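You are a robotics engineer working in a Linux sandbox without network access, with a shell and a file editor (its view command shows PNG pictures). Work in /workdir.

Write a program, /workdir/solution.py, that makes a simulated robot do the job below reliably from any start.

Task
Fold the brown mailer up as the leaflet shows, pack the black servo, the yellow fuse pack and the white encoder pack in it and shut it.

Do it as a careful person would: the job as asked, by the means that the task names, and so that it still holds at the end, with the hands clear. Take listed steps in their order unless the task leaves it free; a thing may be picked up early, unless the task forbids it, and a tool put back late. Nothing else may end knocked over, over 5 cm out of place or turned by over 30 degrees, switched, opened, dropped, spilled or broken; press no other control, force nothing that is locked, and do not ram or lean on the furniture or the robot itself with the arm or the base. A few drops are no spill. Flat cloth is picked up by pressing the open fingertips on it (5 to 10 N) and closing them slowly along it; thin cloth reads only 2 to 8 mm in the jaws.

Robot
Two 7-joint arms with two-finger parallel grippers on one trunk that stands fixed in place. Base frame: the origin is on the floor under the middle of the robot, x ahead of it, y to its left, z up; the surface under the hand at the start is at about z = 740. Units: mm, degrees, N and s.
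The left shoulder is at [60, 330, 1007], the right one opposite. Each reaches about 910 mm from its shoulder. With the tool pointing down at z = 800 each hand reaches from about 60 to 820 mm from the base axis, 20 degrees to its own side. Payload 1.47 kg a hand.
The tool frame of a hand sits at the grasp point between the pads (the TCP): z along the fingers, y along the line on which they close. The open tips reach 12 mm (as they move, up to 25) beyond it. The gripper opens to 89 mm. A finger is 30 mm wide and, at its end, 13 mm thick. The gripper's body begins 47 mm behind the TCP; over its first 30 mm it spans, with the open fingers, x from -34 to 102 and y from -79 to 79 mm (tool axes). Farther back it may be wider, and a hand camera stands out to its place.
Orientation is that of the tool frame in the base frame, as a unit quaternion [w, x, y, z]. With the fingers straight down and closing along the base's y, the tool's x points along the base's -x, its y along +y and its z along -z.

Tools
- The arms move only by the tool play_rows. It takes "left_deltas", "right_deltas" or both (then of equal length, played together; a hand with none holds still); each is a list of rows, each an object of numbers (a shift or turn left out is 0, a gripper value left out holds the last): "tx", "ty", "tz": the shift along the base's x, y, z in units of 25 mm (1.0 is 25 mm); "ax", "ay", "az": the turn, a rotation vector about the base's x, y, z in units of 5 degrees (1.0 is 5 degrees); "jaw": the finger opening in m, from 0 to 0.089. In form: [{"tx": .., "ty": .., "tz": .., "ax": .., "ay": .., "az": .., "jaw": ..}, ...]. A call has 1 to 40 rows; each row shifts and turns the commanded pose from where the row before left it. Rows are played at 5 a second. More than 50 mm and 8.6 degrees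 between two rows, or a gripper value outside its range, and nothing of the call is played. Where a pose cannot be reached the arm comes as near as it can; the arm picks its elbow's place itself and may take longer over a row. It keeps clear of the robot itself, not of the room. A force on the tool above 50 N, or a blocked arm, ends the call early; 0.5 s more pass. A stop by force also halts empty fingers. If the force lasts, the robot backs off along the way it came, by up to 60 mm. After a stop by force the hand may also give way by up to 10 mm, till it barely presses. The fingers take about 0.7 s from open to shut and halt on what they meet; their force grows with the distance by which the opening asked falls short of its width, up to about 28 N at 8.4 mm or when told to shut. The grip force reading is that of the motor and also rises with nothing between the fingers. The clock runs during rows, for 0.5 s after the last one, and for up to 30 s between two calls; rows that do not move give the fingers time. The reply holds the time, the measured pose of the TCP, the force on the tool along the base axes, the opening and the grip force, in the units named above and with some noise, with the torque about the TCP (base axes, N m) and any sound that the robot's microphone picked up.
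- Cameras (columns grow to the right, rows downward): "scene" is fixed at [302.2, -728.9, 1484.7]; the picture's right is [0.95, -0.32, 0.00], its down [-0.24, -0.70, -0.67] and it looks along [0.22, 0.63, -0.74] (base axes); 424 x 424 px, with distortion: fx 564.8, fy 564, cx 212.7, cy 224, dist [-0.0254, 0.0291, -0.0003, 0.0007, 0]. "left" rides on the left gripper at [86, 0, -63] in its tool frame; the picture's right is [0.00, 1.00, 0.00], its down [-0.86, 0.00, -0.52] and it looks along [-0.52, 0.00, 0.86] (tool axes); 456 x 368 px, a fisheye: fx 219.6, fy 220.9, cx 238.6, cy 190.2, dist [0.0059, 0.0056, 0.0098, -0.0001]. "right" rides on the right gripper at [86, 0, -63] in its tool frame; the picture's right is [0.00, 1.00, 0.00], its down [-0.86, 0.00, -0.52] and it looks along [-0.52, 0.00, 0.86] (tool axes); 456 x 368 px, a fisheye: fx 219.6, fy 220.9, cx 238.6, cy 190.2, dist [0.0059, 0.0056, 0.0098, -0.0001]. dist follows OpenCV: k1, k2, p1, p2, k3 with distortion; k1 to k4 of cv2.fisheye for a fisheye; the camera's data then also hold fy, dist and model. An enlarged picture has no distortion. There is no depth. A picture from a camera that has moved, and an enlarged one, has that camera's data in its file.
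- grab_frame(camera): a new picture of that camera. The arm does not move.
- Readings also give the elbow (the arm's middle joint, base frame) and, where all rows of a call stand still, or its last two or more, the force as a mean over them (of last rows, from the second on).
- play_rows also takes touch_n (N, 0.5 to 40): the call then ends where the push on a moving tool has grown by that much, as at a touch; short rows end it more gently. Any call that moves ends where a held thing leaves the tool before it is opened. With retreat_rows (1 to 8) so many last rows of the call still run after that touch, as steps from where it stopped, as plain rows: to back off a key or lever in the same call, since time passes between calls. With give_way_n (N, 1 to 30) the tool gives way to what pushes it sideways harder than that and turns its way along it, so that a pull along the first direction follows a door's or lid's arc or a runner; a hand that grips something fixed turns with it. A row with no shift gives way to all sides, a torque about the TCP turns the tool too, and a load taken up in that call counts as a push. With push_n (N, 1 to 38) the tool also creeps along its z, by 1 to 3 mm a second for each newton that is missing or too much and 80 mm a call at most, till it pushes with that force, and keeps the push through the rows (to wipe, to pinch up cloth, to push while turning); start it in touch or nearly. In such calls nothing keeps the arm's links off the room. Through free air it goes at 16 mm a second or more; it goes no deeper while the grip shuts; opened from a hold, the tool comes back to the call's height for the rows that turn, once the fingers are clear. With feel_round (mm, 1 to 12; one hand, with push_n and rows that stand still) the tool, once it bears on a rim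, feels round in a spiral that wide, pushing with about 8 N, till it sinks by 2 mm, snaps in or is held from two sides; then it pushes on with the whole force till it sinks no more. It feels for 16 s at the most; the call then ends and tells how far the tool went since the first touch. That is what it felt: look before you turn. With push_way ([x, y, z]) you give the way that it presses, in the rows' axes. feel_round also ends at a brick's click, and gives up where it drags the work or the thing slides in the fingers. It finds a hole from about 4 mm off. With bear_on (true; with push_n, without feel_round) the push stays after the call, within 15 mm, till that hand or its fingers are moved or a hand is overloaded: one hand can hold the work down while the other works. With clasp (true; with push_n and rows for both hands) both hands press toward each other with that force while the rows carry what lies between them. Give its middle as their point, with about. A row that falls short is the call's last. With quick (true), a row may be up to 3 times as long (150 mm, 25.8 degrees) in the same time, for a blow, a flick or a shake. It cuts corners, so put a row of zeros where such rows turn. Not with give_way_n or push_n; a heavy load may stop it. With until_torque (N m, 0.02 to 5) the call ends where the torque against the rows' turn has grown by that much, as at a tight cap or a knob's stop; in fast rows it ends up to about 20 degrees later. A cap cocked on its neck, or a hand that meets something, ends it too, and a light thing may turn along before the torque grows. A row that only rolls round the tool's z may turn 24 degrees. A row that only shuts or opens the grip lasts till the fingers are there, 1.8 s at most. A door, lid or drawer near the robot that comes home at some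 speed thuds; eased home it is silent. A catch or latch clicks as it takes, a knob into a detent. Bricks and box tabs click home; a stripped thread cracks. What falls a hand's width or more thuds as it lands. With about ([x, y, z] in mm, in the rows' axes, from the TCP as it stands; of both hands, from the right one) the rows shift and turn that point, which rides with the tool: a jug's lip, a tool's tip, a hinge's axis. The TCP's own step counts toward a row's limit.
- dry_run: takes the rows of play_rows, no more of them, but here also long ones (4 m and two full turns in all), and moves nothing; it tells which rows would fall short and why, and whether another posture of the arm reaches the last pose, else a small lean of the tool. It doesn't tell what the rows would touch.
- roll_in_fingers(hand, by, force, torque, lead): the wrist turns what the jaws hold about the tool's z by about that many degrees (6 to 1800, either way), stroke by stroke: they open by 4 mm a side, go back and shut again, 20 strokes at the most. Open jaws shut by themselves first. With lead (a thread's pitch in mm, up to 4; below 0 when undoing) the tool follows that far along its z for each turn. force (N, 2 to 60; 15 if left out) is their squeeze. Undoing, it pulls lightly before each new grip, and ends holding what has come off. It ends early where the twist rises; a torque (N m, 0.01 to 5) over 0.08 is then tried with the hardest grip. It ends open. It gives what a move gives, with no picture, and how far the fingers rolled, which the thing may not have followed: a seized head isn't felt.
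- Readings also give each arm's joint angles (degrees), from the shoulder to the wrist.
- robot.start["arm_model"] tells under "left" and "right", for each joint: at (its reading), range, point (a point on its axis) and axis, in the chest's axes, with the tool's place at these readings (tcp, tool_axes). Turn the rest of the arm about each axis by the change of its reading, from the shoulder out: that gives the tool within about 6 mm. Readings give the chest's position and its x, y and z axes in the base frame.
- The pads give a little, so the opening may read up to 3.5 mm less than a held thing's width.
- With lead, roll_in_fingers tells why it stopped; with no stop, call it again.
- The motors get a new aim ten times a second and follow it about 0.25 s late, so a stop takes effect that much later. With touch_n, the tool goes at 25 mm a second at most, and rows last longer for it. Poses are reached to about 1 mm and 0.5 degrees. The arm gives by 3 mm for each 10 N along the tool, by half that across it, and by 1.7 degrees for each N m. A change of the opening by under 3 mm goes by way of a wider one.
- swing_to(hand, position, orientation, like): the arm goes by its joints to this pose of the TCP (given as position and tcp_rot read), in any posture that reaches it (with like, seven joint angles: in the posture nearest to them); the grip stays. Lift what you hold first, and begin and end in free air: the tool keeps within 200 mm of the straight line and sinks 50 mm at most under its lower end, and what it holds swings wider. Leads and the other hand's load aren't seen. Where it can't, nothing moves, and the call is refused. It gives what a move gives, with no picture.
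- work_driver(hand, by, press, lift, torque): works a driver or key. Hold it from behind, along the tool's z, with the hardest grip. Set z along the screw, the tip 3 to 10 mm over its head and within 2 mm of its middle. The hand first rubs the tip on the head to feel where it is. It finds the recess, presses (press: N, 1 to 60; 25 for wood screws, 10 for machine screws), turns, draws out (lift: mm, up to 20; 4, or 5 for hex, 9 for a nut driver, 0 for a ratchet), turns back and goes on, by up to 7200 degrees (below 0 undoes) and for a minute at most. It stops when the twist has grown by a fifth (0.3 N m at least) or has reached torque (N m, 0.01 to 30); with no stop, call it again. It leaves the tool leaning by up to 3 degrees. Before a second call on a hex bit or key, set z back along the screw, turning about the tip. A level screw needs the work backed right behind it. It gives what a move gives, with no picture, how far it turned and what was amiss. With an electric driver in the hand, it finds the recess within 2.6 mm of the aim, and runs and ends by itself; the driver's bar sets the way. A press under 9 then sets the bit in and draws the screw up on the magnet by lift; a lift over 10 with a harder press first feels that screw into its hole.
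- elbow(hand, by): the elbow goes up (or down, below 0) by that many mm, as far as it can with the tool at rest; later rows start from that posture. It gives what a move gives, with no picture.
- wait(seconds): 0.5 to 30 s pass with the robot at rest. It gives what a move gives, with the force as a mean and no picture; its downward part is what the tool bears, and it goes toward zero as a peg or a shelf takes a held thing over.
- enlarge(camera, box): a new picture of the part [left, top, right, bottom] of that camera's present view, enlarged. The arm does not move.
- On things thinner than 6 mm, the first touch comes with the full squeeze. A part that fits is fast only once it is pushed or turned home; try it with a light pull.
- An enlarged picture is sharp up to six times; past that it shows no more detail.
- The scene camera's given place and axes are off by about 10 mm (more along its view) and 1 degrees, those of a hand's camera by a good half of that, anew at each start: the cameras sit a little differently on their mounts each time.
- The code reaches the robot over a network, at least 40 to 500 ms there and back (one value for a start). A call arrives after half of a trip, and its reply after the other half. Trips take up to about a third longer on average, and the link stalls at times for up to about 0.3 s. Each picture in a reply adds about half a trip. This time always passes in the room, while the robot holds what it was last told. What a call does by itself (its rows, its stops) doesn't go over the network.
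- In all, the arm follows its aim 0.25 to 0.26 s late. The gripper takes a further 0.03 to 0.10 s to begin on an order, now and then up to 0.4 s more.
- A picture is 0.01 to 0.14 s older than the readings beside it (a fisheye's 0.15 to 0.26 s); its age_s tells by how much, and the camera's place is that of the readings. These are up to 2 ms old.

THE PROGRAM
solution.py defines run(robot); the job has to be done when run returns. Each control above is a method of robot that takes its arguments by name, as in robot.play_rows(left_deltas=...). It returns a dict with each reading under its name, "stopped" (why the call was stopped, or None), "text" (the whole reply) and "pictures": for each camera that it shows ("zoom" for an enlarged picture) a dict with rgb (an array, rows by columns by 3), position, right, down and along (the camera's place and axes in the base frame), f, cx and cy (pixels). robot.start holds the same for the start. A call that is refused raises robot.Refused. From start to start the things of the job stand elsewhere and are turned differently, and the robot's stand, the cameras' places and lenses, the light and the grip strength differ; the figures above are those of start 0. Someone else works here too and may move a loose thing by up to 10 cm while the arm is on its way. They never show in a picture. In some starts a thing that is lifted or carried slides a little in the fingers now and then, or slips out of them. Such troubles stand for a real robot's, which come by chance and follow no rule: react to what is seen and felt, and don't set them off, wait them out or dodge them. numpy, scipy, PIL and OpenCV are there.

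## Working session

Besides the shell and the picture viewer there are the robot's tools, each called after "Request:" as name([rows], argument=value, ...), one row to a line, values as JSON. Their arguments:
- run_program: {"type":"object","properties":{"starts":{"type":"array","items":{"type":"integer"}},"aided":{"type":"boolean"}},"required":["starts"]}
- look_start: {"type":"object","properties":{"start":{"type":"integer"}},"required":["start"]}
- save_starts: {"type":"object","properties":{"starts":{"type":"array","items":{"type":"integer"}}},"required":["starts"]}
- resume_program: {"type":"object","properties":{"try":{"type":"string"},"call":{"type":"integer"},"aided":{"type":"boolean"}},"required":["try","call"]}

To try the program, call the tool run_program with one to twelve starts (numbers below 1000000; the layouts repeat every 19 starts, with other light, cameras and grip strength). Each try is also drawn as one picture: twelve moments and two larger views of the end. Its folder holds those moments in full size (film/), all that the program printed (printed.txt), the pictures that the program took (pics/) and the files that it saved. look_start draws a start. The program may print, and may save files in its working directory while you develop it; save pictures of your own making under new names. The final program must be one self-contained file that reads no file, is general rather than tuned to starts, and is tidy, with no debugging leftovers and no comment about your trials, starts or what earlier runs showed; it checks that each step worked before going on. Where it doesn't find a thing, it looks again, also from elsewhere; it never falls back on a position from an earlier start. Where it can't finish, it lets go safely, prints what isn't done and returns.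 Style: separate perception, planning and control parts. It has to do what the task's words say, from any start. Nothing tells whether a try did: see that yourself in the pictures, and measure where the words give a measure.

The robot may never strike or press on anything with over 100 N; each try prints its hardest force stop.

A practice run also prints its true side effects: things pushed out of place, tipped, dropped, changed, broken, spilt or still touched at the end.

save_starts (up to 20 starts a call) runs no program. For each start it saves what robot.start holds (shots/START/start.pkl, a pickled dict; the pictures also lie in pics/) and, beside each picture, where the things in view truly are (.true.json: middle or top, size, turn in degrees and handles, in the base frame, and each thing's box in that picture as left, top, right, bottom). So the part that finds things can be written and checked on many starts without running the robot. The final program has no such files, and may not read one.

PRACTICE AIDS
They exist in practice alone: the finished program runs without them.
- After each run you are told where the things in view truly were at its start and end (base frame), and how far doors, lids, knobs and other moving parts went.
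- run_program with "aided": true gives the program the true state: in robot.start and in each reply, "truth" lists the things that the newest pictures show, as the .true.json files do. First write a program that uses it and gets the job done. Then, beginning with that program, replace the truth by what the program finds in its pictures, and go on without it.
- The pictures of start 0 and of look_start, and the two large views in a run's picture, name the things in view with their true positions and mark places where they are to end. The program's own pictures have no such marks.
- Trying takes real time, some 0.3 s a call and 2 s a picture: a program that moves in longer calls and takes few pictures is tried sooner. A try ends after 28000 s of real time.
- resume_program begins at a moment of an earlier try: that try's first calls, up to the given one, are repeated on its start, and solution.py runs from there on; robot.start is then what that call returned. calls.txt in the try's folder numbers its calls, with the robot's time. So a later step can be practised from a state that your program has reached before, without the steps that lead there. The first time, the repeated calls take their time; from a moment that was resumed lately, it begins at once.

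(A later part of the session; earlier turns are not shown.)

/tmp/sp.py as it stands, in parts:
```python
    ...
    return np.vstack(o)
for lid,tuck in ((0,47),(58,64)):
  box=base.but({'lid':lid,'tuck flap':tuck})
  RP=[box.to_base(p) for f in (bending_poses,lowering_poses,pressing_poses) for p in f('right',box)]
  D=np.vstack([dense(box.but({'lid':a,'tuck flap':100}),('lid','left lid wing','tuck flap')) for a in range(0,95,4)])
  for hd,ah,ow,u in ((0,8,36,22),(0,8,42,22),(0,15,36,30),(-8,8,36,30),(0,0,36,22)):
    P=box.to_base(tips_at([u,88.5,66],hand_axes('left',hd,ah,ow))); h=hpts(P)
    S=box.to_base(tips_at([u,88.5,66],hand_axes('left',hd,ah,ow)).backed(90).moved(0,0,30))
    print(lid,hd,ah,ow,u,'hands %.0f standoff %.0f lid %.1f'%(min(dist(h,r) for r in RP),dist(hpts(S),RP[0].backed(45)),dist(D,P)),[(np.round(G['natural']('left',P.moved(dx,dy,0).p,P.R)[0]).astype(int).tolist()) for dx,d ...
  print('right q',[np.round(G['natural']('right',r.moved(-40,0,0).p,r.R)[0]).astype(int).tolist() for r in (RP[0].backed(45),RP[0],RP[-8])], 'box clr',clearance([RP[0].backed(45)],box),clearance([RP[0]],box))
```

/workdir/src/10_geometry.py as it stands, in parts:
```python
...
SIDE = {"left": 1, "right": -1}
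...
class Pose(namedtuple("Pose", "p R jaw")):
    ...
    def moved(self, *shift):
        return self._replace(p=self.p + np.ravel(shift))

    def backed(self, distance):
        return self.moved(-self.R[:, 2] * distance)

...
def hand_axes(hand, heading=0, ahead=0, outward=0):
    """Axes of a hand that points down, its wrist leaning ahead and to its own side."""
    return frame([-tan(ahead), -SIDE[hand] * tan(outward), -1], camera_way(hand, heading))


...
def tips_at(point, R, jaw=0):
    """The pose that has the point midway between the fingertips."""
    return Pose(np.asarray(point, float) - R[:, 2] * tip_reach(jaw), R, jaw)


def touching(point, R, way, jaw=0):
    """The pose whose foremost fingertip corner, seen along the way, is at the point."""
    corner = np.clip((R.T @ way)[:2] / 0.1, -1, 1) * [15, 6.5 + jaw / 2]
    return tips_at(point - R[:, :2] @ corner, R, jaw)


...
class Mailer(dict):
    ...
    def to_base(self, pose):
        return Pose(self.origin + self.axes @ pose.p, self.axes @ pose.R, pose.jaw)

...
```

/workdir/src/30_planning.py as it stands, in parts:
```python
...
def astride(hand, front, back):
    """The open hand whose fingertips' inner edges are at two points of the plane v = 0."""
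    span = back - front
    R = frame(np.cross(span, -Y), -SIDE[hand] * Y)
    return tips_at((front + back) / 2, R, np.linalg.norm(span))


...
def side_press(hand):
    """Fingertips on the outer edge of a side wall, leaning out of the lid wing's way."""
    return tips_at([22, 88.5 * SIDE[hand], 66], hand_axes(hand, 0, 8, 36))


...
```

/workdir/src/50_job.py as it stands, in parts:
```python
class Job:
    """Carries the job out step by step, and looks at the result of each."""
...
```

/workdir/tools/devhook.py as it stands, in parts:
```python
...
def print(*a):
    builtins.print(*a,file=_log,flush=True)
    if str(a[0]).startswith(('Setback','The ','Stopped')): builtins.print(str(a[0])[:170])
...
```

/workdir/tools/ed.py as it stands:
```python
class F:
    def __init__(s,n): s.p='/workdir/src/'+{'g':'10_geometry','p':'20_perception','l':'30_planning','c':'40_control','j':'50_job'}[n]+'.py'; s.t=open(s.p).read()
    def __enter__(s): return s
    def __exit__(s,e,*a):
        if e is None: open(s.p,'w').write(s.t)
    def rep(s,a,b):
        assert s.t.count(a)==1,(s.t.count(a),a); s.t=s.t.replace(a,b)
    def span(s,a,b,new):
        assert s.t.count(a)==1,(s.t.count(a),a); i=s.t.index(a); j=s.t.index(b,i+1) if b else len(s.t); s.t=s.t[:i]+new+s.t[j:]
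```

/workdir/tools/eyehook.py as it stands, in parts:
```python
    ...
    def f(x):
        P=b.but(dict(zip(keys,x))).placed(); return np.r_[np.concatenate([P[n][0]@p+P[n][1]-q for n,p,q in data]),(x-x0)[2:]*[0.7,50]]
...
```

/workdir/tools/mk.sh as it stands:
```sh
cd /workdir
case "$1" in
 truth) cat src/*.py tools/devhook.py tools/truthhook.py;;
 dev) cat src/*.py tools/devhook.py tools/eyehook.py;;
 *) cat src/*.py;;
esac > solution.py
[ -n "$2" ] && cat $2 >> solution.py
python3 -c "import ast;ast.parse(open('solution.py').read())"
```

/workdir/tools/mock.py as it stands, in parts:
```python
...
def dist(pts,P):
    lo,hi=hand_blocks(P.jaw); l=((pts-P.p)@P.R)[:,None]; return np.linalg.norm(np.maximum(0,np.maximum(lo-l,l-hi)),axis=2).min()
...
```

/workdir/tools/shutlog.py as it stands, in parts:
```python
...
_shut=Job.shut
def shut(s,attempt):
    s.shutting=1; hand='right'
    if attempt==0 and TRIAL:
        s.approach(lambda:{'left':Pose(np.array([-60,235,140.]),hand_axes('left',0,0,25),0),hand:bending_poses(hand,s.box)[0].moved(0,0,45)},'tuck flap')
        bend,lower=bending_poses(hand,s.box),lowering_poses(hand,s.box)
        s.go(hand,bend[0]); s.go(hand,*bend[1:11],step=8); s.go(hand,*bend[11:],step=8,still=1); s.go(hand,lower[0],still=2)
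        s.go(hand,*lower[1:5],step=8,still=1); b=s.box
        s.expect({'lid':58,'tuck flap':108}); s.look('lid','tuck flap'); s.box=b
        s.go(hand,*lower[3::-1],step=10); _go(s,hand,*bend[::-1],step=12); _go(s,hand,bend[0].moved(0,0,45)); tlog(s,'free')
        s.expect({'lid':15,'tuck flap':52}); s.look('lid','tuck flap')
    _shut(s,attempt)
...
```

```bash
cd /workdir && python3 - <<'EOF'
s=open('/tmp/sp.py').read()
s=s.replace("((0,8,36,22),(0,8,42,22),(0,15,36,30),(-8,8,36,30),(0,0,36,22))","((270,0,36,10),(270,0,36,35),(270,12,36,35),(255,12,36,35),(255,0,36,35),(240,12,38,35),(255,20,36,35))")
s=s.replace("P=box.to_base(tips_at([u,88.5,66],hand_axes('left',hd,ah,ow)));","R=hand_axes('left',hd,ah,ow); Q=touching([u,81.5,71],R,-Y); P=box.to_base(Q);")
s=s.replace("S=box.to_base(tips_at([u,88.5,66],hand_axes('left',hd,ah,ow)).backed(90).moved(0,0,30))","S=box.to_base(Q.backed(90).moved(0,0,30))")
s=s.replace("for lid,tuck in ((0,47),(58,64))","for lid,tuck in ((0,47),)").replace("RP=[box.to_base(p) for","RP=[box.to_base(p.moved(0,-15,0)) for")
s=s.replace("hands %.0f standoff","hands %s standoff").replace("min(dist(h,r) for r in RP)","min((round(dist(h,r)),k) for k,r in enumerate(RP))")
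exec(s)
EOF
sed -n 60,89p tools/chk.py
```

```text
0 270 0 36 10 hands (21, 28) standoff 95 lid 3.1 [[167, -26, -144, 121, 39, 31, 75], [99, -15, -83, 152, 47, 28, 63]]
0 270 0 36 35 hands (25, 28) standoff 91 lid 3.1 [[170, -29, -148, 116, 37, 33, 77], [113, -15, -98, 147, 45, 29, 64]]
0 270 12 36 35 hands (30, 17) standoff 92 lid 3.1 [[172, -34, -152, 106, 30, 48, 88], [129, -17, -117, 139, 34, 42, 78]]
0 255 12 36 35 hands (39, 28) standoff 85 lid 3.4 [[172, -34, -152, 106, 31, 48, 70], [129, -17, -117, 140, 34, 42, 59]]
0 255 0 36 35 hands (35, 28) standoff 84 lid 3.4 [[169, -29, -147, 116, 37, 33, 58], [113, -15, -98, 148, 45, 29, 46]]
0 240 12 38 35 hands (44, 16) standoff 84 lid 3.4 [[172, -35, -153, 105, 33, 48, 48], [132, -17, -121, 139, 37, 42, 37]]
0 255 20 36 35 hands (39, 18) standoff 90 lid 3.4 [[175, -38, -155, 98, 28, 58, 77], [140, -19, -128, 133, 30, 50, 67]]
right q [[179, -21, -140, 88, -14, 77, -49], [179, -22, -140, 94, -15, 70, -48], [148, -15, -100, 142, -82, 38, 25]] box clr 42.04129201042583 13.616606626916113
    return R@np.array(m['tcp'])+t+[0,0,1007],R@np.array(m['tool_axes']).T,np.array(pts)+[0,0,1007]
def ik(h,p,R,q0=None):
    m=AM[h]; lo,hi=np.array(m['range']).T; q0=np.array(m['at']) if q0 is None else q0; home=np.array(m['at'])
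    def f(q):
        a,Q,pts=armfk(h,q); return np.r_[a-p,Rot.from_matrix(Q@R.T).as_rotvec(degrees=True)*3,0.01*(q-home)[:6],0.03*max(0,1050-pts[3][2])]
    r=least_squares(f,np.clip(q0,lo+1,hi-1),bounds=(lo,hi),max_nfev=60); return np.linalg.norm(r.fun[:6]),r.x
def reach(h,p,R):
    best=None
    for q7 in (-150,-50,50,150):
        q0=np.array(AM[h]['at']); q0[6]=q7; e,q=ik(h,p,R,q0)
        if best is None or e<best[0]-0.2: best=(e,q)
    return best
class FB(Box):
    def __init__(s,**A): s.o=np.zeros(3); s.R=np.eye(3); s.A=A
def natural(h,p,R,sw=15):
    """q4,q6,q7 for an elbow-up posture swung out by sw"""
    m=AM[h]; s=1 if h=='left' else -1; S=np.array([60,330*s,1007.]); q=np.array(m['at'],float)
    def f(q):
        a,Q,pts=armfk(h,q); d=unit(pts[4]-S); up=unit(Z-d*d[2]); out=np.cross(up,d)*s; e=pts[3]-S
        return np.r_[a-p,Rot.from_matrix(Q@R.T).as_rotvec(degrees=True)*3,np.degrees(np.arctan2(e@out,e@up))-sw,0.02*q[4]]
    best=None
    for q7 in (-120,0,120):
        q0=q.copy(); q0[6]=q7; r=least_squares(f,q0,max_nfev=40); x=(r.x+180)%360-180; x[3]=r.x[3]
        c=r.cost+1e-3*abs(x[4])
        if best is None or c<best[0]: best=(c,x,np.linalg.norm(r.fun[:6]))
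        if best[2]<0.5 and abs(best[1][4])<90: break
    return best[1],best[2]
def cam(deg,s=1):
    """camera heading: 0 toward robot, + toward the box's middle"""
    return np.array([-np.cos(np.radians(deg)),-s*np.sin(np.radians(deg)),0])
```

```bash
cd /workdir && cat > /tmp/e4.py <<'EOF'
exec(open('/workdir/tools/ed.py').read())
with F('l') as f:
    f.rep('return tips_at([22, 88.5 * SIDE[hand], 66], hand_axes(hand, 0, 8, 36))','return touching([32, 81.5 * SIDE[hand], 71.5], hand_axes(hand, 255, 10, 36), -Y * SIDE[hand])')
    f.rep('''    """The open hand whose fingertips' inner edges are at two points of the plane v = 0."""''','''    """The open hand whose fingertips' inner edges end at two points of the plane v = 0."""''')
    f.rep('return tips_at((front + back) / 2, R,','return tips_at((front + back) / 2 + Y * 15 * SIDE[hand], R,')
t=open('/workdir/tools/shutlog.py').read()
t=t[:t.index('def shut(s,attempt)')]+'''def shut(s,attempt):
    global TUCK_IN
    s.shutting=1; keep=TUCK_IN
    if attempt==0 and TRIAL and int(s.box['x']*1000)%3==0:
        TUCK_IN=93; print('The trial failure')
    try: _shut(s,attempt)
    finally: TUCK_IN=keep
Job.shut=shut
TRIAL=1
'''
open('/workdir/tools/shutlog.py','w').write(t)
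EOF
python3 /tmp/e4.py && sh tools/mk.sh dev tools/shutlog.py && python3 tools/mock.py 0 7 | tail -5
```

```text
   put black servo [578. 300. 769.]
The mailer is folded, packed and shut.
edge 428 at [(523, -20), (523, -20), (508, -20)] t 567 calls 246 pics 81
  raise the front wall         hands      -16  self.go(hand, *sweep(pose, 130, peak), step=2.5, still=3)
  pack the yellow fuse pack    l box      -13  grasp = self.pick(hand, name, lambda thing: grasps(
```

Request:
run_program(starts=[20,30,31,33,36,27,21,23,26,35], aided=true)

```text
start 20: the program ran to its end; ended at 858 s after 418 calls; force stops 0; side effects: none; picture: runs/058_start20/film.png
truly, at the start (base frame, mm): brown mailer middle [542.0, -58.0, 741.0], turned -60.0 degrees; black servo middle [568.0, 365.0, 750.0], turned -113.0 degrees; brown mailer inside top [546.0, -56.0, 743.0], turned -60.0 degrees; yellow fuse pack middle [611.0, 239.0, 748.0], turned 115.0 degrees; white encoder pack middle [464.0, -270.0, 749.0], turned -50.0 degrees; brown mailer left inner wall middle [448.0, 106.0, 741.0], turned to 0.0 degrees (shut 90.0, open 0.0); brown mailer left wall top middle [465.0, 76.0, 741.0], turned to 0.0 degrees (shut 90.0, open 0.0); brown mailer left back ear middle [563.0, 81.0, 741.0], turned to 0.0 degrees (shut 90.0, open 0.0); brown mailer left outer wall middle [483.0, 46.0, 741.0], turned to -0.0 degrees (shut 90.0, open 0.0); brown mailer front wall middle [467.0, -102.0, 741.0], turned to 0.0 degrees (shut 90.0, open 0.0); brown mailer right front ear middle [522.0, -196.0, 741.0], turned to -0.0 degrees (shut 90.0, open 0.0); brown mailer left lid wing middle [644.0, 116.0, 741.0], turned to 0.0 degrees (shut 90.0, open 0.0); brown mailer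 right outer wall middle [602.0, -162.0, 741.0], turned to -0.0 degrees (shut 90.0, open 0.0); brown mailer left front ear middle [412.0, -6.0, 741.0], turned to -0.0 degrees (shut 90.0, open 0.0); brown mailer right wall top middle [620.0, -192.0, 741.0], turned to 0.0 degrees (shut 90.0, open 0.0); brown mailer right inner wall middle [637.0, -222.0, 741.0], turned to 0.0 degrees (shut 90.0, open 0.0)
truly, at the end (base frame, mm): brown mailer middle [459.0, 39.0, 741.0], turned -92.0 degrees; brown mailer right wall top middle [456.0, -46.0, 805.0], turned to 85.1 degrees (shut 90.0, open 0.0); brown mailer left wall top middle [462.0, 124.0, 805.0], turned to 84.4 degrees (shut 90.0, open 0.0); brown mailer right front ear middle [421.0, -45.0, 774.0], turned to 89.5 degrees (shut 90.0, open 0.0); brown mailer left front ear middle [427.0, 125.0, 774.0], turned to 89.5 degrees (shut 90.0, open 0.0); brown mailer right lid wing middle [458.0, -37.0, 783.0], turned to 92.1 degrees (shut 90.0, open 0.0); brown mailer left lid wing middle [463.0, 115.0, 783.0], turned to 90.6 degrees (shut 90.0, open 0.0); brown mailer right outer wall middle [455.0, -50.0, 773.0], turned to 89.5 degrees (shut 90.0, open 0.0); brown mailer right inner wall middle [456.0, -43.0, 774.0], turned to 94.2 degrees (shut 90.0, open 0.0); brown mailer left outer wall middle [462.0, 127.0, 773.0], turned to 89.6 degrees (shut 90.0, open 0.0); brown mailer left inner wall middle [461.0, 120.0, 774.0], turned to 94.9 degrees (shut 90.0, open 0.0); brown mailer lid middle [462.0, 39.0, 807.0], turned to 89.0 degrees (shut 90.0, open 0.0); brown mailer tuck flap middle [405.0, 41.0, 781.0], turned to 89.2 degrees (shut 90.0, open 0.0); brown mailer front wall middle [399.0, 41.0, 772.0], turned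 to 83.6 degrees (shut 90.0, open 0.0); brown mailer back wall middle [516.0, 37.0, 773.0], turned to 88.8 degrees (shut 90.0, open 0.0)
truly, parts that move: brown mailer left inner wall turns from 90 (shut) to 0 (open) degrees: 0 at the start, 0 to 109.1 on the way, 94.9 at the end; brown mailer left wall top turns from 90 (shut) to 0 (open) degrees: 0 at the start, -0.3 to 98.6 on the way, 84.4 at the end; brown mailer left back ear turns from 90 (shut) to 0 (open) degrees: 0 at the start, -1.4 to 162.1 on the way, 89.5 at the end; brown mailer left outer wall turns from 90 (shut) to 0 (open) degrees: -0 at the start, -0.2 to 90.7 on the way, 89.6 at the end; brown mailer front wall turns from 90 (shut) to 0 (open) degrees: 0 at the start, 0 to 145.5 on the way, 83.6 at the end; brown mailer right front ear turns from 90 (shut) to 0 (open) degrees: -0 at the start, -24.9 to 166.5 on the way, 89.5 at the end; brown mailer left lid wing turns from 90 (shut) to 0 (open) degrees: 0 at the start, 0 to 160.2 on the way, 90.6 at the end; brown mailer right outer wall turns from 90 (shut) to 0 (open) degrees: -0 at the start, -0 to 90.4 on the way, 89.5 at the end
Setback while trying to pack the black servo: the black servo isn't in the fingers
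The mailer is folded, packed and shut.

start 30: the program ran to its end; ended at 936 s after 429 calls; force stops 0; side effects: none; picture: runs/058_start30/film.png
truly, at the start (base frame, mm): brown mailer middle [412.0, -31.0, 741.0], turned -97.0 degrees; black servo middle [370.0, 215.0, 750.0], turned 97.0 degrees; brown mailer inside top [416.0, -32.0, 743.0], turned -97.0 degrees; yellow fuse pack middle [469.0, 246.0, 748.0], turned 25.0 degrees; white encoder pack middle [479.0, -317.0, 749.0], turned 18.0 degrees; brown mailer right lid wing middle [572.0, -153.0, 741.0], turned to 0.0 degrees (shut 90.0, open 0.0); brown mailer right back ear middle [484.0, -151.0, 741.0], turned to 0.0 degrees (shut 90.0, open 0.0); brown mailer lid middle [585.0, -54.0, 741.0], turned to -0.0 degrees (shut 90.0, open 0.0); brown mailer left inner wall middle [436.0, 156.0, 741.0], turned to 0.0 degrees (shut 90.0, open 0.0); brown mailer tuck flap middle [667.0, -64.0, 741.0], turned to -0.0 degrees (shut 90.0, open 0.0); brown mailer left wall top middle [432.0, 122.0, 741.0], turned to 0.0 degrees (shut 90.0, open 0.0); brown mailer right inner wall middle [388.0, -219.0, 741.0], turned to 0.0 degrees (shut 90.0, open 0.0); brown mailer right wall top middle [392.0, -185.0, 741.0], turned to 0.0 degrees (shut 90.0, open 0.0); mailer leaflet middle [803.0, -53.0, 873.0], turned -92.0 degrees; brown mailer right outer wall middle [396.0, -150.0, 741.0], turned to -0.0 degrees (shut 90.0, open 0.0); brown mailer left outer wall middle [427.0, 88.0, 741.0], turned to -0.0 degrees (shut 90.0, open 0.0)
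truly, at the end (base frame, mm): brown mailer middle [459.0, -24.0, 741.0], turned -92.0 degrees; brown mailer right wall top middle [456.0, -109.0, 805.0], turned to 85.8 degrees (shut 90.0, open 0.0); brown mailer left wall top middle [462.0, 61.0, 805.0], turned to 85.2 degrees (shut 90.0, open 0.0); brown mailer right front ear middle [421.0, -108.0, 774.0], turned to 89.5 degrees (shut 90.0, open 0.0); brown mailer right lid wing middle [459.0, -102.0, 784.0], turned to 88.9 degrees (shut 90.0, open 0.0); brown mailer left front ear middle [427.0, 62.0, 774.0], turned to 89.5 degrees (shut 90.0, open 0.0); brown mailer right outer wall middle [456.0, -113.0, 773.0], turned to 89.5 degrees (shut 90.0, open 0.0); brown mailer right inner wall middle [456.0, -105.0, 774.0], turned to 93.5 degrees (shut 90.0, open 0.0); brown mailer left lid wing middle [464.0, 51.0, 784.0], turned to 93.1 degrees (shut 90.0, open 0.0); brown mailer left outer wall middle [462.0, 64.0, 773.0], turned to 89.5 degrees (shut 90.0, open 0.0); brown mailer left inner wall middle [462.0, 57.0, 774.0], turned to 94.1 degrees (shut 90.0, open 0.0); brown mailer lid middle [463.0, -24.0, 807.0], turned to 89.9 degrees (shut 90.0, open 0.0); brown mailer tuck flap middle [406.0, -22.0, 781.0], turned to 88.1 degrees (shut 90.0, open 0.0); brown mailer front wall middle [399.0, -22.0, 772.0], turned to 83.7 degrees (shut 90.0, open 0.0); brown mailer back wall middle [517.0, -26.0, 773.0], turned to 87.7 degrees (shut 90.0, open 0.0); mailer leaflet middle [803.0, -53.0, 873.0], turned -92.0 degrees
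truly, parts that move: brown mailer right lid wing turns from 90 (shut) to 0 (open) degrees: 0 at the start, 0 to 159.7 on the way, 88.9 at the end; brown mailer right back ear turns from 90 (shut) to 0 (open) degrees: 0 at the start, -1.2 to 159.4 on the way, 89.5 at the end; brown mailer lid turns from 90 (shut) to 0 (open) degrees: -0 at the start, -1.7 to 89.9 on the way, 89.9 at the end; brown mailer left inner wall turns from 90 (shut) to 0 (open) degrees: 0 at the start, -0.4 to 108.8 on the way, 94.1 at the end; brown mailer tuck flap turns from 90 (shut) to 0 (open) degrees: -0 at the start, -1.5 to 106.5 on the way, 88.1 at the end; brown mailer left wall top turns from 90 (shut) to 0 (open) degrees: 0 at the start, -0.3 to 98.3 on the way, 85.2 at the end; brown mailer right inner wall turns from 90 (shut) to 0 (open) degrees: 0 at the start, -0.4 to 109.8 on the way, 93.5 at the end; brown mailer right wall top turns from 90 (shut) to 0 (open) degrees: 0 at the start, 0 to 98 on the way, 85.8 at the end
The mailer is folded, packed and shut.

start 31: the program ran to its end; ended at 826 s after 448 calls; force stops 0; side effects: none; picture: runs/058_start31/film.png
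truly, at the start (base frame, mm): brown mailer middle [560.0, -87.0, 741.0], turned -64.0 degrees; black servo middle [602.0, 128.0, 750.0], turned -3.0 degrees; brown mailer inside top [564.0, -86.0, 743.0], turned -64.0 degrees; yellow fuse pack middle [512.0, 193.0, 748.0], turned 55.0 degrees; white encoder pack middle [553.0, -337.0, 749.0], turned 104.0 degrees; brown mailer left inner wall middle [478.0, 83.0, 741.0], turned to 0.0 degrees (shut 90.0, open 0.0); brown mailer left wall top middle [493.0, 52.0, 741.0], turned to 0.0 degrees (shut 90.0, open 0.0); brown mailer left outer wall middle [508.0, 21.0, 741.0], turned to -0.0 degrees (shut 90.0, open 0.0); brown mailer left front ear middle [434.0, -26.0, 741.0], turned to -0.0 degrees (shut 90.0, open 0.0); brown mailer left back ear middle [590.0, 49.0, 741.0], turned to 0.0 degrees (shut 90.0, open 0.0); brown mailer left lid wing middle [674.0, 79.0, 741.0], turned to 0.0 degrees (shut 90.0, open 0.0); brown mailer front wall middle [481.0, -125.0, 741.0], turned to 0.0 degrees (shut 90.0, open 0.0); brown mailer back wall middle [639.0, -49.0, 741.0], turned to -0.0 degrees (shut 90.0, open 0.0); brown mailer right front ear middle [530.0, -224.0, 741.0], turned to -0.0 degrees (shut 90.0, open 0.0); brown mailer lid middle [717.0, -12.0, 741.0], turned to -0.0 degrees (shut 90.0, open 0.0); brown mailer right outer wall middle [612.0, -195.0, 741.0], turned to -0.0 degrees (shut 90.0, open 0.0)
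truly, at the end (base frame, mm): brown mailer middle [480.0, -6.0, 741.0], turned -88.0 degrees; brown mailer right wall top middle [483.0, -91.0, 805.0], turned to 85.1 degrees (shut 90.0, open 0.0); brown mailer left wall top middle [476.0, 79.0, 805.0], turned to 80.4 degrees (shut 90.0, open 0.0); brown mailer right front ear middle [450.0, -92.0, 773.0], turned to 89.5 degrees (shut 90.0, open 0.0); brown mailer left front ear middle [443.0, 78.0, 773.0], turned to 89.5 degrees (shut 90.0, open 0.0); brown mailer right lid wing middle [488.0, -82.0, 783.0], turned to 90.6 degrees (shut 90.0, open 0.0); brown mailer right outer wall middle [484.0, -94.0, 773.0], turned to 89.5 degrees (shut 90.0, open 0.0); brown mailer left lid wing middle [481.0, 70.0, 784.0], turned to 93.0 degrees (shut 90.0, open 0.0); brown mailer right inner wall middle [483.0, -87.0, 774.0], turned to 94.3 degrees (shut 90.0, open 0.0); brown mailer left outer wall middle [476.0, 83.0, 773.0], turned to 89.6 degrees (shut 90.0, open 0.0); brown mailer left inner wall middle [476.0, 76.0, 775.0], turned to 98.8 degrees (shut 90.0, open 0.0); brown mailer lid middle [486.0, -5.0, 807.0], turned to 91.5 degrees (shut 90.0, open 0.0); brown mailer tuck flap middle [428.0, -8.0, 781.0], turned to 86.9 degrees (shut 90.0, open 0.0); brown mailer front wall middle [421.0, -8.0, 773.0], turned to 86.6 degrees (shut 90.0, open 0.0); brown mailer back wall middle [538.0, -3.0, 773.0], turned to 86.1 degrees (shut 90.0, open 0.0)
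truly, parts that move: brown mailer left inner wall turns from 90 (shut) to 0 (open) degrees: 0 at the start, 0 to 109.3 on the way, 98.8 at the end; brown mailer left wall top turns from 90 (shut) to 0 (open) degrees: 0 at the start, -0.3 to 91.5 on the way, 80.4 at the end; brown mailer left outer wall turns from 90 (shut) to 0 (open) degrees: -0 at the start, -0.1 to 90.4 on the way, 89.6 at the end; brown mailer left front ear turns from 90 (shut) to 0 (open) degrees: -0 at the start, -34.7 to 161.3 on the way, 89.5 at the end; brown mailer left back ear turns from 90 (shut) to 0 (open) degrees: 0 at the start, -1 to 163.1 on the way, 89.5 at the end; brown mailer left lid wing turns from 90 (shut) to 0 (open) degrees: 0 at the start, 0 to 164.2 on the way, 93 at the end; brown mailer front wall turns from 90 (shut) to 0 (open) degrees: 0 at the start, 0 to 148.6 on the way, 86.6 at the end; brown mailer back wall turns from 90 (shut) to 0 (open) degrees: -0 at the start, -0 to 87 on the way, 86.1 at the end
Setback while trying to pack the yellow fuse pack: stopped in row 10 (left hand): the held thing left the tool; the commanded pose is now the measured one
The mailer is folded, packed and shut.

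start 33: the program ran to its end; ended at 813 s after 447 calls; force stops 0; side effects: none; picture: runs/058_start33/film.png
truly, at the start (base frame, mm): brown mailer middle [421.0, -145.0, 741.0], turned -71.0 degrees; black servo middle [416.0, 158.0, 750.0], turned -179.0 degrees; brown mailer inside top [425.0, -143.0, 743.0], turned -71.0 degrees; yellow fuse pack middle [335.0, 174.0, 748.0], turned 59.0 degrees; white encoder pack middle [438.0, -420.0, 749.0], turned -81.0 degrees; brown mailer left back ear middle [468.0, -13.0, 741.0], turned to 0.0 degrees (shut 90.0, open 0.0); brown mailer left inner wall middle [361.0, 34.0, 741.0], turned to 0.0 degrees (shut 90.0, open 0.0); brown mailer left wall top middle [372.0, 2.0, 741.0], turned to 0.0 degrees (shut 90.0, open 0.0); brown mailer left lid wing middle [555.0, 6.0, 741.0], turned to 0.0 degrees (shut 90.0, open 0.0); brown mailer left outer wall middle [383.0, -31.0, 741.0], turned to -0.0 degrees (shut 90.0, open 0.0); brown mailer right front ear middle [375.0, -277.0, 741.0], turned to -0.0 degrees (shut 90.0, open 0.0); brown mailer right outer wall middle [460.0, -258.0, 741.0], turned to -0.0 degrees (shut 90.0, open 0.0); brown mailer front wall middle [338.0, -173.0, 741.0], turned to 0.0 degrees (shut 90.0, open 0.0); brown mailer right wall top middle [471.0, -291.0, 741.0], turned to 0.0 degrees (shut 90.0, open 0.0); brown mailer right inner wall middle [482.0, -324.0, 741.0], turned to 0.0 degrees (shut 90.0, open 0.0); brown mailer back wall middle [505.0, -116.0, 741.0], turned to -0.0 degrees (shut 90.0, open 0.0)
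truly, at the end (base frame, mm): brown mailer middle [448.0, -23.0, 741.0], turned -91.0 degrees; brown mailer right wall top middle [446.0, -108.0, 805.0], turned to 85.0 degrees (shut 90.0, open 0.0); brown mailer left wall top middle [450.0, 62.0, 805.0], turned to 84.5 degrees (shut 90.0, open 0.0); brown mailer right front ear middle [412.0, -107.0, 774.0], turned to 89.5 degrees (shut 90.0, open 0.0); brown mailer left front ear middle [416.0, 63.0, 774.0], turned to 89.5 degrees (shut 90.0, open 0.0); brown mailer right lid wing middle [449.0, -100.0, 783.0], turned to 89.0 degrees (shut 90.0, open 0.0); brown mailer right outer wall middle [446.0, -111.0, 773.0], turned to 89.5 degrees (shut 90.0, open 0.0); brown mailer right inner wall middle [446.0, -104.0, 774.0], turned to 94.3 degrees (shut 90.0, open 0.0); brown mailer left lid wing middle [453.0, 52.0, 783.0], turned to 94.3 degrees (shut 90.0, open 0.0); brown mailer left outer wall middle [450.0, 66.0, 773.0], turned to 89.6 degrees (shut 90.0, open 0.0); brown mailer left inner wall middle [450.0, 59.0, 774.0], turned to 94.8 degrees (shut 90.0, open 0.0); brown mailer lid middle [452.0, -23.0, 806.0], turned to 90.7 degrees (shut 90.0, open 0.0); brown mailer tuck flap middle [396.0, -22.0, 779.0], turned to 87.8 degrees (shut 90.0, open 0.0); brown mailer front wall middle [389.0, -21.0, 773.0], turned to 84.8 degrees (shut 90.0, open 0.0); brown mailer back wall middle [506.0, -24.0, 773.0], turned to 87.8 degrees (shut 90.0, open 0.0)
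truly, parts that move: brown mailer left back ear turns from 90 (shut) to 0 (open) degrees: 0 at the start, -1.4 to 167.8 on the way, 89.5 at the end; brown mailer left inner wall turns from 90 (shut) to 0 (open) degrees: 0 at the start, 0 to 109.1 on the way, 94.8 at the end; brown mailer left wall top turns from 90 (shut) to 0 (open) degrees: 0 at the start, -0.3 to 98.7 on the way, 84.5 at the end; brown mailer left lid wing turns from 90 (shut) to 0 (open) degrees: 0 at the start, 0 to 166.5 on the way, 94.3 at the end; brown mailer left outer wall turns from 90 (shut) to 0 (open) degrees: -0 at the start, -0.1 to 90.5 on the way, 89.6 at the end; brown mailer right front ear turns from 90 (shut) to 0 (open) degrees: -0 at the start, -35.4 to 160.8 on the way, 89.5 at the end; brown mailer right outer wall turns from 90 (shut) to 0 (open) degrees: -0 at the start, -0.1 to 90.4 on the way, 89.5 at the end; brown mailer front wall turns from 90 (shut) to 0 (open) degrees: 0 at the start, 0 to 148.8 on the way, 84.8 at the end
Setback while trying to make room for the blank: the black servo isn't in the fingers
The mailer is folded, packed and shut.

start 36: the program ran to its end; ended at 922 s after 418 calls; force stops 0; side effects: none; picture: runs/058_start36/film.png
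truly, at the start (base frame, mm): brown mailer middle [549.0, 28.0, 741.0], turned -75.0 degrees; black servo middle [609.0, 293.0, 750.0], turned -54.0 degrees; brown mailer inside top [553.0, 29.0, 743.0], turned -75.0 degrees; yellow fuse pack middle [627.0, 204.0, 748.0], turned -6.0 degrees; white encoder pack middle [585.0, -264.0, 749.0], turned -19.0 degrees; brown mailer left front ear middle [436.0, 111.0, 741.0], turned to -0.0 degrees (shut 90.0, open 0.0); brown mailer left inner wall middle [499.0, 210.0, 741.0], turned to 0.0 degrees (shut 90.0, open 0.0); brown mailer left wall top middle [508.0, 177.0, 741.0], turned to 0.0 degrees (shut 90.0, open 0.0); brown mailer left outer wall middle [517.0, 144.0, 741.0], turned to -0.0 degrees (shut 90.0, open 0.0); brown mailer right front ear middle [495.0, -101.0, 741.0], turned to -0.0 degrees (shut 90.0, open 0.0); brown mailer left back ear middle [603.0, 157.0, 741.0], turned to 0.0 degrees (shut 90.0, open 0.0); brown mailer front wall middle [464.0, 5.0, 741.0], turned to 0.0 degrees (shut 90.0, open 0.0); brown mailer right outer wall middle [581.0, -88.0, 741.0], turned to -0.0 degrees (shut 90.0, open 0.0); brown mailer right wall top middle [590.0, -121.0, 741.0], turned to 0.0 degrees (shut 90.0, open 0.0); brown mailer right inner wall middle [599.0, -154.0, 741.0], turned to 0.0 degrees (shut 90.0, open 0.0); brown mailer back wall middle [634.0, 51.0, 741.0], turned to -0.0 degrees (shut 90.0, open 0.0)
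truly, at the end (base frame, mm): brown mailer middle [475.0, -25.0, 741.0], turned -91.0 degrees; brown mailer right wall top middle [473.0, -110.0, 805.0], turned to 85.0 degrees (shut 90.0, open 0.0); brown mailer left wall top middle [477.0, 60.0, 805.0], turned to 81.8 degrees (shut 90.0, open 0.0); brown mailer right front ear middle [438.0, -109.0, 774.0], turned to 89.5 degrees (shut 90.0, open 0.0); brown mailer left front ear middle [442.0, 61.0, 774.0], turned to 89.5 degrees (shut 90.0, open 0.0); brown mailer right lid wing middle [475.0, -101.0, 783.0], turned to 92.8 degrees (shut 90.0, open 0.0); brown mailer left lid wing middle [479.0, 50.0, 783.0], turned to 93.9 degrees (shut 90.0, open 0.0); brown mailer right outer wall middle [472.0, -114.0, 773.0], turned to 89.6 degrees (shut 90.0, open 0.0); brown mailer right inner wall middle [473.0, -107.0, 774.0], turned to 94.3 degrees (shut 90.0, open 0.0); brown mailer left outer wall middle [477.0, 63.0, 773.0], turned to 89.6 degrees (shut 90.0, open 0.0); brown mailer left inner wall middle [477.0, 56.0, 774.0], turned to 97.4 degrees (shut 90.0, open 0.0); brown mailer lid middle [478.0, -25.0, 806.0], turned to 89.9 degrees (shut 90.0, open 0.0); brown mailer tuck flap middle [422.0, -24.0, 780.0], turned to 88.6 degrees (shut 90.0, open 0.0); brown mailer front wall middle [415.0, -24.0, 773.0], turned to 84.6 degrees (shut 90.0, open 0.0); brown mailer back wall middle [532.0, -27.0, 773.0], turned to 88.5 degrees (shut 90.0, open 0.0)
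truly, parts that move: brown mailer left front ear turns from 90 (shut) to 0 (open) degrees: -0 at the start, -27.9 to 164.9 on the way, 89.5 at the end; brown mailer left inner wall turns from 90 (shut) to 0 (open) degrees: 0 at the start, 0 to 109.2 on the way, 97.4 at the end; brown mailer left wall top turns from 90 (shut) to 0 (open) degrees: 0 at the start, -0.3 to 98.3 on the way, 81.8 at the end; brown mailer left outer wall turns from 90 (shut) to 0 (open) degrees: -0 at the start, -0 to 90.5 on the way, 89.6 at the end; brown mailer right front ear turns from 90 (shut) to 0 (open) degrees: -0 at the start, -27.9 to 166.5 on the way, 89.5 at the end; brown mailer left back ear turns from 90 (shut) to 0 (open) degrees: 0 at the start, -1.4 to 164.5 on the way, 89.5 at the end; brown mailer front wall turns from 90 (shut) to 0 (open) degrees: 0 at the start, 0 to 146.9 on the way, 84.6 at the end; brown mailer right outer wall turns from 90 (shut) to 0 (open) degrees: -0 at the start, -0 to 90.5 on the way, 89.6 at the end
The mailer is folded, packed and shut.

start 27: the program ran to its end; ended at 952 s after 401 calls; force stops 0; side effects: none; picture: runs/058_start27/film.png
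truly, at the start (base frame, mm): brown mailer middle [518.0, -137.0, 741.0], turned -65.0 degrees; black servo middle [680.0, 66.0, 751.0], turned 44.0 degrees; brown mailer inside top [522.0, -135.0, 743.0], turned -65.0 degrees; yellow fuse pack middle [745.0, 184.0, 748.0], turned 179.0 degrees; white encoder pack middle [541.0, -477.0, 749.0], turned 97.0 degrees; brown mailer front wall middle [439.0, -174.0, 741.0], turned to -0.0 degrees (shut 90.0, open 0.0); brown mailer right front ear middle [486.0, -273.0, 741.0], turned to -0.0 degrees (shut 90.0, open 0.0); brown mailer left front ear middle [393.0, -74.0, 741.0], turned to -0.0 degrees (shut 90.0, open 0.0); brown mailer right outer wall middle [569.0, -245.0, 741.0], turned to -0.0 degrees (shut 90.0, open 0.0); brown mailer right wall top middle [584.0, -277.0, 741.0], turned to 0.0 degrees (shut 90.0, open 0.0); brown mailer right inner wall middle [598.0, -308.0, 741.0], turned to 0.0 degrees (shut 90.0, open 0.0); brown mailer left outer wall middle [468.0, -28.0, 741.0], turned to -0.0 degrees (shut 90.0, open 0.0); brown mailer back wall middle [598.0, -99.0, 741.0], turned to -0.0 degrees (shut 90.0, open 0.0); brown mailer right back ear middle [643.0, -200.0, 741.0], turned to 0.0 degrees (shut 90.0, open 0.0); brown mailer left wall top middle [453.0, 4.0, 741.0], turned to 0.0 degrees (shut 90.0, open 0.0); brown mailer left inner wall middle [438.0, 35.0, 741.0], turned to 0.0 degrees (shut 90.0, open 0.0)
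truly, at the end (base frame, mm): brown mailer middle [473.0, -21.0, 741.0], turned -94.0 degrees; brown mailer right wall top middle [466.0, -106.0, 805.0], turned to 81.5 degrees (shut 90.0, open 0.0); brown mailer left wall top middle [479.0, 64.0, 805.0], turned to 84.0 degrees (shut 90.0, open 0.0); brown mailer right front ear middle [432.0, -104.0, 774.0], turned to 89.5 degrees (shut 90.0, open 0.0); brown mailer left front ear middle [445.0, 66.0, 774.0], turned to 89.5 degrees (shut 90.0, open 0.0); brown mailer right lid wing middle [471.0, -98.0, 783.0], turned to 91.1 degrees (shut 90.0, open 0.0); brown mailer right outer wall middle [466.0, -110.0, 773.0], turned to 89.6 degrees (shut 90.0, open 0.0); brown mailer right inner wall middle [467.0, -103.0, 775.0], turned to 97.7 degrees (shut 90.0, open 0.0); brown mailer left lid wing middle [483.0, 54.0, 783.0], turned to 92.6 degrees (shut 90.0, open 0.0); brown mailer left outer wall middle [480.0, 67.0, 773.0], turned to 89.6 degrees (shut 90.0, open 0.0); brown mailer left inner wall middle [479.0, 60.0, 774.0], turned to 95.3 degrees (shut 90.0, open 0.0); brown mailer lid middle [478.0, -22.0, 806.0], turned to 91.1 degrees (shut 90.0, open 0.0); brown mailer tuck flap middle [421.0, -17.0, 781.0], turned to 87.0 degrees (shut 90.0, open 0.0); brown mailer front wall middle [413.0, -17.0, 773.0], turned to 84.2 degrees (shut 90.0, open 0.0); brown mailer back wall middle [531.0, -26.0, 773.0], turned to 86.7 degrees (shut 90.0, open 0.0)
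truly, parts that move: brown mailer front wall turns from 90 (shut) to 0 (open) degrees: -0 at the start, -0 to 144.7 on the way, 84.2 at the end; brown mailer right front ear turns from 90 (shut) to 0 (open) degrees: -0 at the start, -22.8 to 164.1 on the way, 89.5 at the end; brown mailer left front ear turns from 90 (shut) to 0 (open) degrees: -0 at the start, -22.8 to 162.9 on the way, 89.5 at the end; brown mailer right outer wall turns from 90 (shut) to 0 (open) degrees: -0 at the start, -0 to 90.5 on the way, 89.6 at the end; brown mailer right wall top turns from 90 (shut) to 0 (open) degrees: 0 at the start, 0 to 98.8 on the way, 81.5 at the end; brown mailer right inner wall turns from 90 (shut) to 0 (open) degrees: 0 at the start, -0.2 to 109.4 on the way, 97.7 at the end; brown mailer left outer wall turns from 90 (shut) to 0 (open) degrees: -0 at the start, -0 to 90.6 on the way, 89.6 at the end; brown mailer back wall turns from 90 (shut) to 0 (open) degrees: -0 at the start, -0 to 87.4 on the way, 86.7 at the end
The mailer is folded, packed and shut.

start 21: the program ran to its end; ended at 744 s after 377 calls; force stops 0; side effects: none; picture: runs/058_start21/film.png
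truly, at the start (base frame, mm): brown mailer middle [370.0, 71.0, 741.0], turned -95.0 degrees; black servo middle [630.0, 319.0, 750.0], turned 90.0 degrees; brown mailer inside top [374.0, 71.0, 743.0], turned -95.0 degrees; yellow fuse pack middle [548.0, 302.0, 748.0], turned 38.0 degrees; white encoder pack middle [505.0, -306.0, 749.0], turned -89.0 degrees; brown mailer right lid wing middle [534.0, -45.0, 741.0], turned to 0.0 degrees (shut 90.0, open 0.0); brown mailer right back ear middle [446.0, -46.0, 741.0], turned to 0.0 degrees (shut 90.0, open 0.0); brown mailer lid middle [543.0, 55.0, 741.0], turned to -0.0 degrees (shut 90.0, open 0.0); brown mailer right wall top middle [355.0, -83.0, 741.0], turned to 0.0 degrees (shut 90.0, open 0.0); brown mailer right outer wall middle [358.0, -48.0, 741.0], turned to -0.0 degrees (shut 90.0, open 0.0); brown mailer back wall middle [458.0, 63.0, 741.0], turned to -0.0 degrees (shut 90.0, open 0.0); brown mailer right inner wall middle [352.0, -117.0, 741.0], turned to 0.0 degrees (shut 90.0, open 0.0); brown mailer tuck flap middle [626.0, 47.0, 741.0], turned to -0.0 degrees (shut 90.0, open 0.0); brown mailer right front ear middle [273.0, -30.0, 741.0], turned to -0.0 degrees (shut 90.0, open 0.0); brown mailer left wall top middle [384.0, 226.0, 741.0], turned to 0.0 degrees (shut 90.0, open 0.0); brown mailer left inner wall middle [388.0, 260.0, 741.0], turned to 0.0 degrees (shut 90.0, open 0.0)
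truly, at the end (base frame, mm): brown mailer middle [439.0, -3.0, 741.0], turned -93.0 degrees; white encoder pack middle [417.0, 33.0, 752.0], turned 88.0 degrees; brown mailer right wall top middle [435.0, -88.0, 805.0], turned to 85.0 degrees (shut 90.0, open 0.0); brown mailer left wall top middle [444.0, 82.0, 805.0], turned to 85.7 degrees (shut 90.0, open 0.0); brown mailer right front ear middle [400.0, -87.0, 774.0], turned to 89.5 degrees (shut 90.0, open 0.0); brown mailer right lid wing middle [438.0, -81.0, 784.0], turned to 88.9 degrees (shut 90.0, open 0.0); brown mailer left front ear middle [409.0, 84.0, 774.0], turned to 89.5 degrees (shut 90.0, open 0.0); brown mailer right outer wall middle [435.0, -92.0, 773.0], turned to 89.5 degrees (shut 90.0, open 0.0); brown mailer right inner wall middle [435.0, -85.0, 774.0], turned to 94.3 degrees (shut 90.0, open 0.0); brown mailer left lid wing middle [446.0, 73.0, 784.0], turned to 91.5 degrees (shut 90.0, open 0.0); brown mailer left outer wall middle [444.0, 85.0, 773.0], turned to 89.5 degrees (shut 90.0, open 0.0); brown mailer left inner wall middle [443.0, 78.0, 774.0], turned to 93.6 degrees (shut 90.0, open 0.0); brown mailer lid middle [444.0, -3.0, 807.0], turned to 89.5 degrees (shut 90.0, open 0.0); brown mailer tuck flap middle [387.0, -1.0, 783.0], turned to 88.3 degrees (shut 90.0, open 0.0); brown mailer front wall middle [380.0, 0.0, 773.0], turned to 84.0 degrees (shut 90.0, open 0.0); brown mailer back wall middle [497.0, -6.0, 773.0], turned to 87.3 degrees (shut 90.0, open 0.0)
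truly, parts that move: brown mailer right lid wing turns from 90 (shut) to 0 (open) degrees: 0 at the start, 0 to 164.2 on the way, 88.9 at the end; brown mailer right back ear turns from 90 (shut) to 0 (open) degrees: 0 at the start, 0 to 160 on the way, 89.5 at the end; brown mailer lid turns from 90 (shut) to 0 (open) degrees: -0 at the start, -2.1 to 89.5 on the way, 89.5 at the end; brown mailer right wall top turns from 90 (shut) to 0 (open) degrees: 0 at the start, 0 to 97.9 on the way, 85 at the end; brown mailer right outer wall turns from 90 (shut) to 0 (open) degrees: -0 at the start, -0.1 to 90.5 on the way, 89.5 at the end; brown mailer back wall turns from 90 (shut) to 0 (open) degrees: -0 at the start, -0 to 87.3 on the way, 87.3 at the end; brown mailer right inner wall turns from 90 (shut) to 0 (open) degrees: 0 at the start, 0 to 108.9 on the way, 94.3 at the end; brown mailer tuck flap turns from 90 (shut) to 0 (open) degrees: -0 at the start, -3.4 to 110.3 on the way, 88.3 at the end
The mailer is folded, packed and shut.

start 23: the program ran to its end; ended at 789 s after 401 calls; force stops 0; side effects: none; picture: runs/058_start23/film.png
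truly, at the start (base frame, mm): brown mailer middle [559.0, -42.0, 741.0], turned -124.0 degrees; black servo middle [548.0, 271.0, 750.0], turned 51.0 degrees; brown mailer inside top [562.0, -44.0, 743.0], turned -124.0 degrees; yellow fuse pack middle [459.0, 298.0, 748.0], turned 174.0 degrees; white encoder pack middle [555.0, -302.0, 749.0], turned 59.0 degrees; brown mailer right inner wall middle [453.0, -199.0, 741.0], turned to 0.0 degrees (shut 90.0, open 0.0); brown mailer right wall top middle [472.0, -170.0, 741.0], turned to 0.0 degrees (shut 90.0, open 0.0); brown mailer right outer wall middle [491.0, -142.0, 741.0], turned to -0.0 degrees (shut 90.0, open 0.0); brown mailer right front ear middle [425.0, -85.0, 741.0], turned to -0.0 degrees (shut 90.0, open 0.0); brown mailer right back ear middle [569.0, -182.0, 741.0], turned to 0.0 degrees (shut 90.0, open 0.0); brown mailer front wall middle [486.0, 7.0, 741.0], turned to 0.0 degrees (shut 90.0, open 0.0); brown mailer left front ear middle [548.0, 97.0, 741.0], turned to -0.0 degrees (shut 90.0, open 0.0); brown mailer back wall middle [632.0, -91.0, 741.0], turned to -0.0 degrees (shut 90.0, open 0.0); brown mailer right lid wing middle [647.0, -223.0, 741.0], turned to 0.0 degrees (shut 90.0, open 0.0); brown mailer lid middle [703.0, -140.0, 741.0], turned to -0.0 degrees (shut 90.0, open 0.0); brown mailer left outer wall middle [626.0, 57.0, 741.0], turned to -0.0 degrees (shut 90.0, open 0.0)
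truly, at the end (base frame, mm): brown mailer middle [462.0, -12.0, 741.0], turned -91.0 degrees; brown mailer right wall top middle [461.0, -97.0, 805.0], turned to 84.7 degrees (shut 90.0, open 0.0); brown mailer left wall top middle [464.0, 73.0, 805.0], turned to 83.3 degrees (shut 90.0, open 0.0); brown mailer right front ear middle [427.0, -97.0, 773.0], turned to 89.5 degrees (shut 90.0, open 0.0); brown mailer right lid wing middle [463.0, -87.0, 783.0], turned to 94.6 degrees (shut 90.0, open 0.0); brown mailer left front ear middle [430.0, 73.0, 773.0], turned to 89.5 degrees (shut 90.0, open 0.0); brown mailer right outer wall middle [461.0, -101.0, 773.0], turned to 89.6 degrees (shut 90.0, open 0.0); brown mailer right inner wall middle [461.0, -94.0, 774.0], turned to 94.6 degrees (shut 90.0, open 0.0); brown mailer left lid wing middle [466.0, 64.0, 783.0], turned to 91.4 degrees (shut 90.0, open 0.0); brown mailer left outer wall middle [464.0, 76.0, 773.0], turned to 89.6 degrees (shut 90.0, open 0.0); brown mailer left inner wall middle [464.0, 69.0, 774.0], turned to 96.0 degrees (shut 90.0, open 0.0); brown mailer lid middle [465.0, -12.0, 806.0], turned to 89.4 degrees (shut 90.0, open 0.0); brown mailer tuck flap middle [409.0, -11.0, 780.0], turned to 89.2 degrees (shut 90.0, open 0.0); brown mailer front wall middle [403.0, -11.0, 773.0], turned to 85.7 degrees (shut 90.0, open 0.0); brown mailer back wall middle [520.0, -13.0, 773.0], turned to 88.7 degrees (shut 90.0, open 0.0)
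truly, parts that move: brown mailer right inner wall turns from 90 (shut) to 0 (open) degrees: 0 at the start, 0 to 109.8 on the way, 94.6 at the end; brown mailer right wall top turns from 90 (shut) to 0 (open) degrees: 0 at the start, 0 to 97.5 on the way, 84.7 at the end; brown mailer right outer wall turns from 90 (shut) to 0 (open) degrees: -0 at the start, -0 to 90.6 on the way, 89.6 at the end; brown mailer right front ear turns from 90 (shut) to 0 (open) degrees: -0 at the start, -21.7 to 167 on the way, 89.5 at the end; brown mailer right back ear turns from 90 (shut) to 0 (open) degrees: 0 at the start, 0 to 161.3 on the way, 89.5 at the end; brown mailer front wall turns from 90 (shut) to 0 (open) degrees: 0 at the start, 0 to 144.3 on the way, 85.7 at the end; brown mailer left front ear turns from 90 (shut) to 0 (open) degrees: -0 at the start, -21.7 to 164.9 on the way, 89.5 at the end; brown mailer back wall turns from 90 (shut) to 0 (open) degrees: -0 at the start, -0 to 88.7 on the way, 88.7 at the end
The mailer is folded, packed and shut.

start 26: the program ran to its end; ended at 552 s after 271 calls; force stops 0; side effects: mailer left inner is still touched; picture: runs/058_start26/film.png
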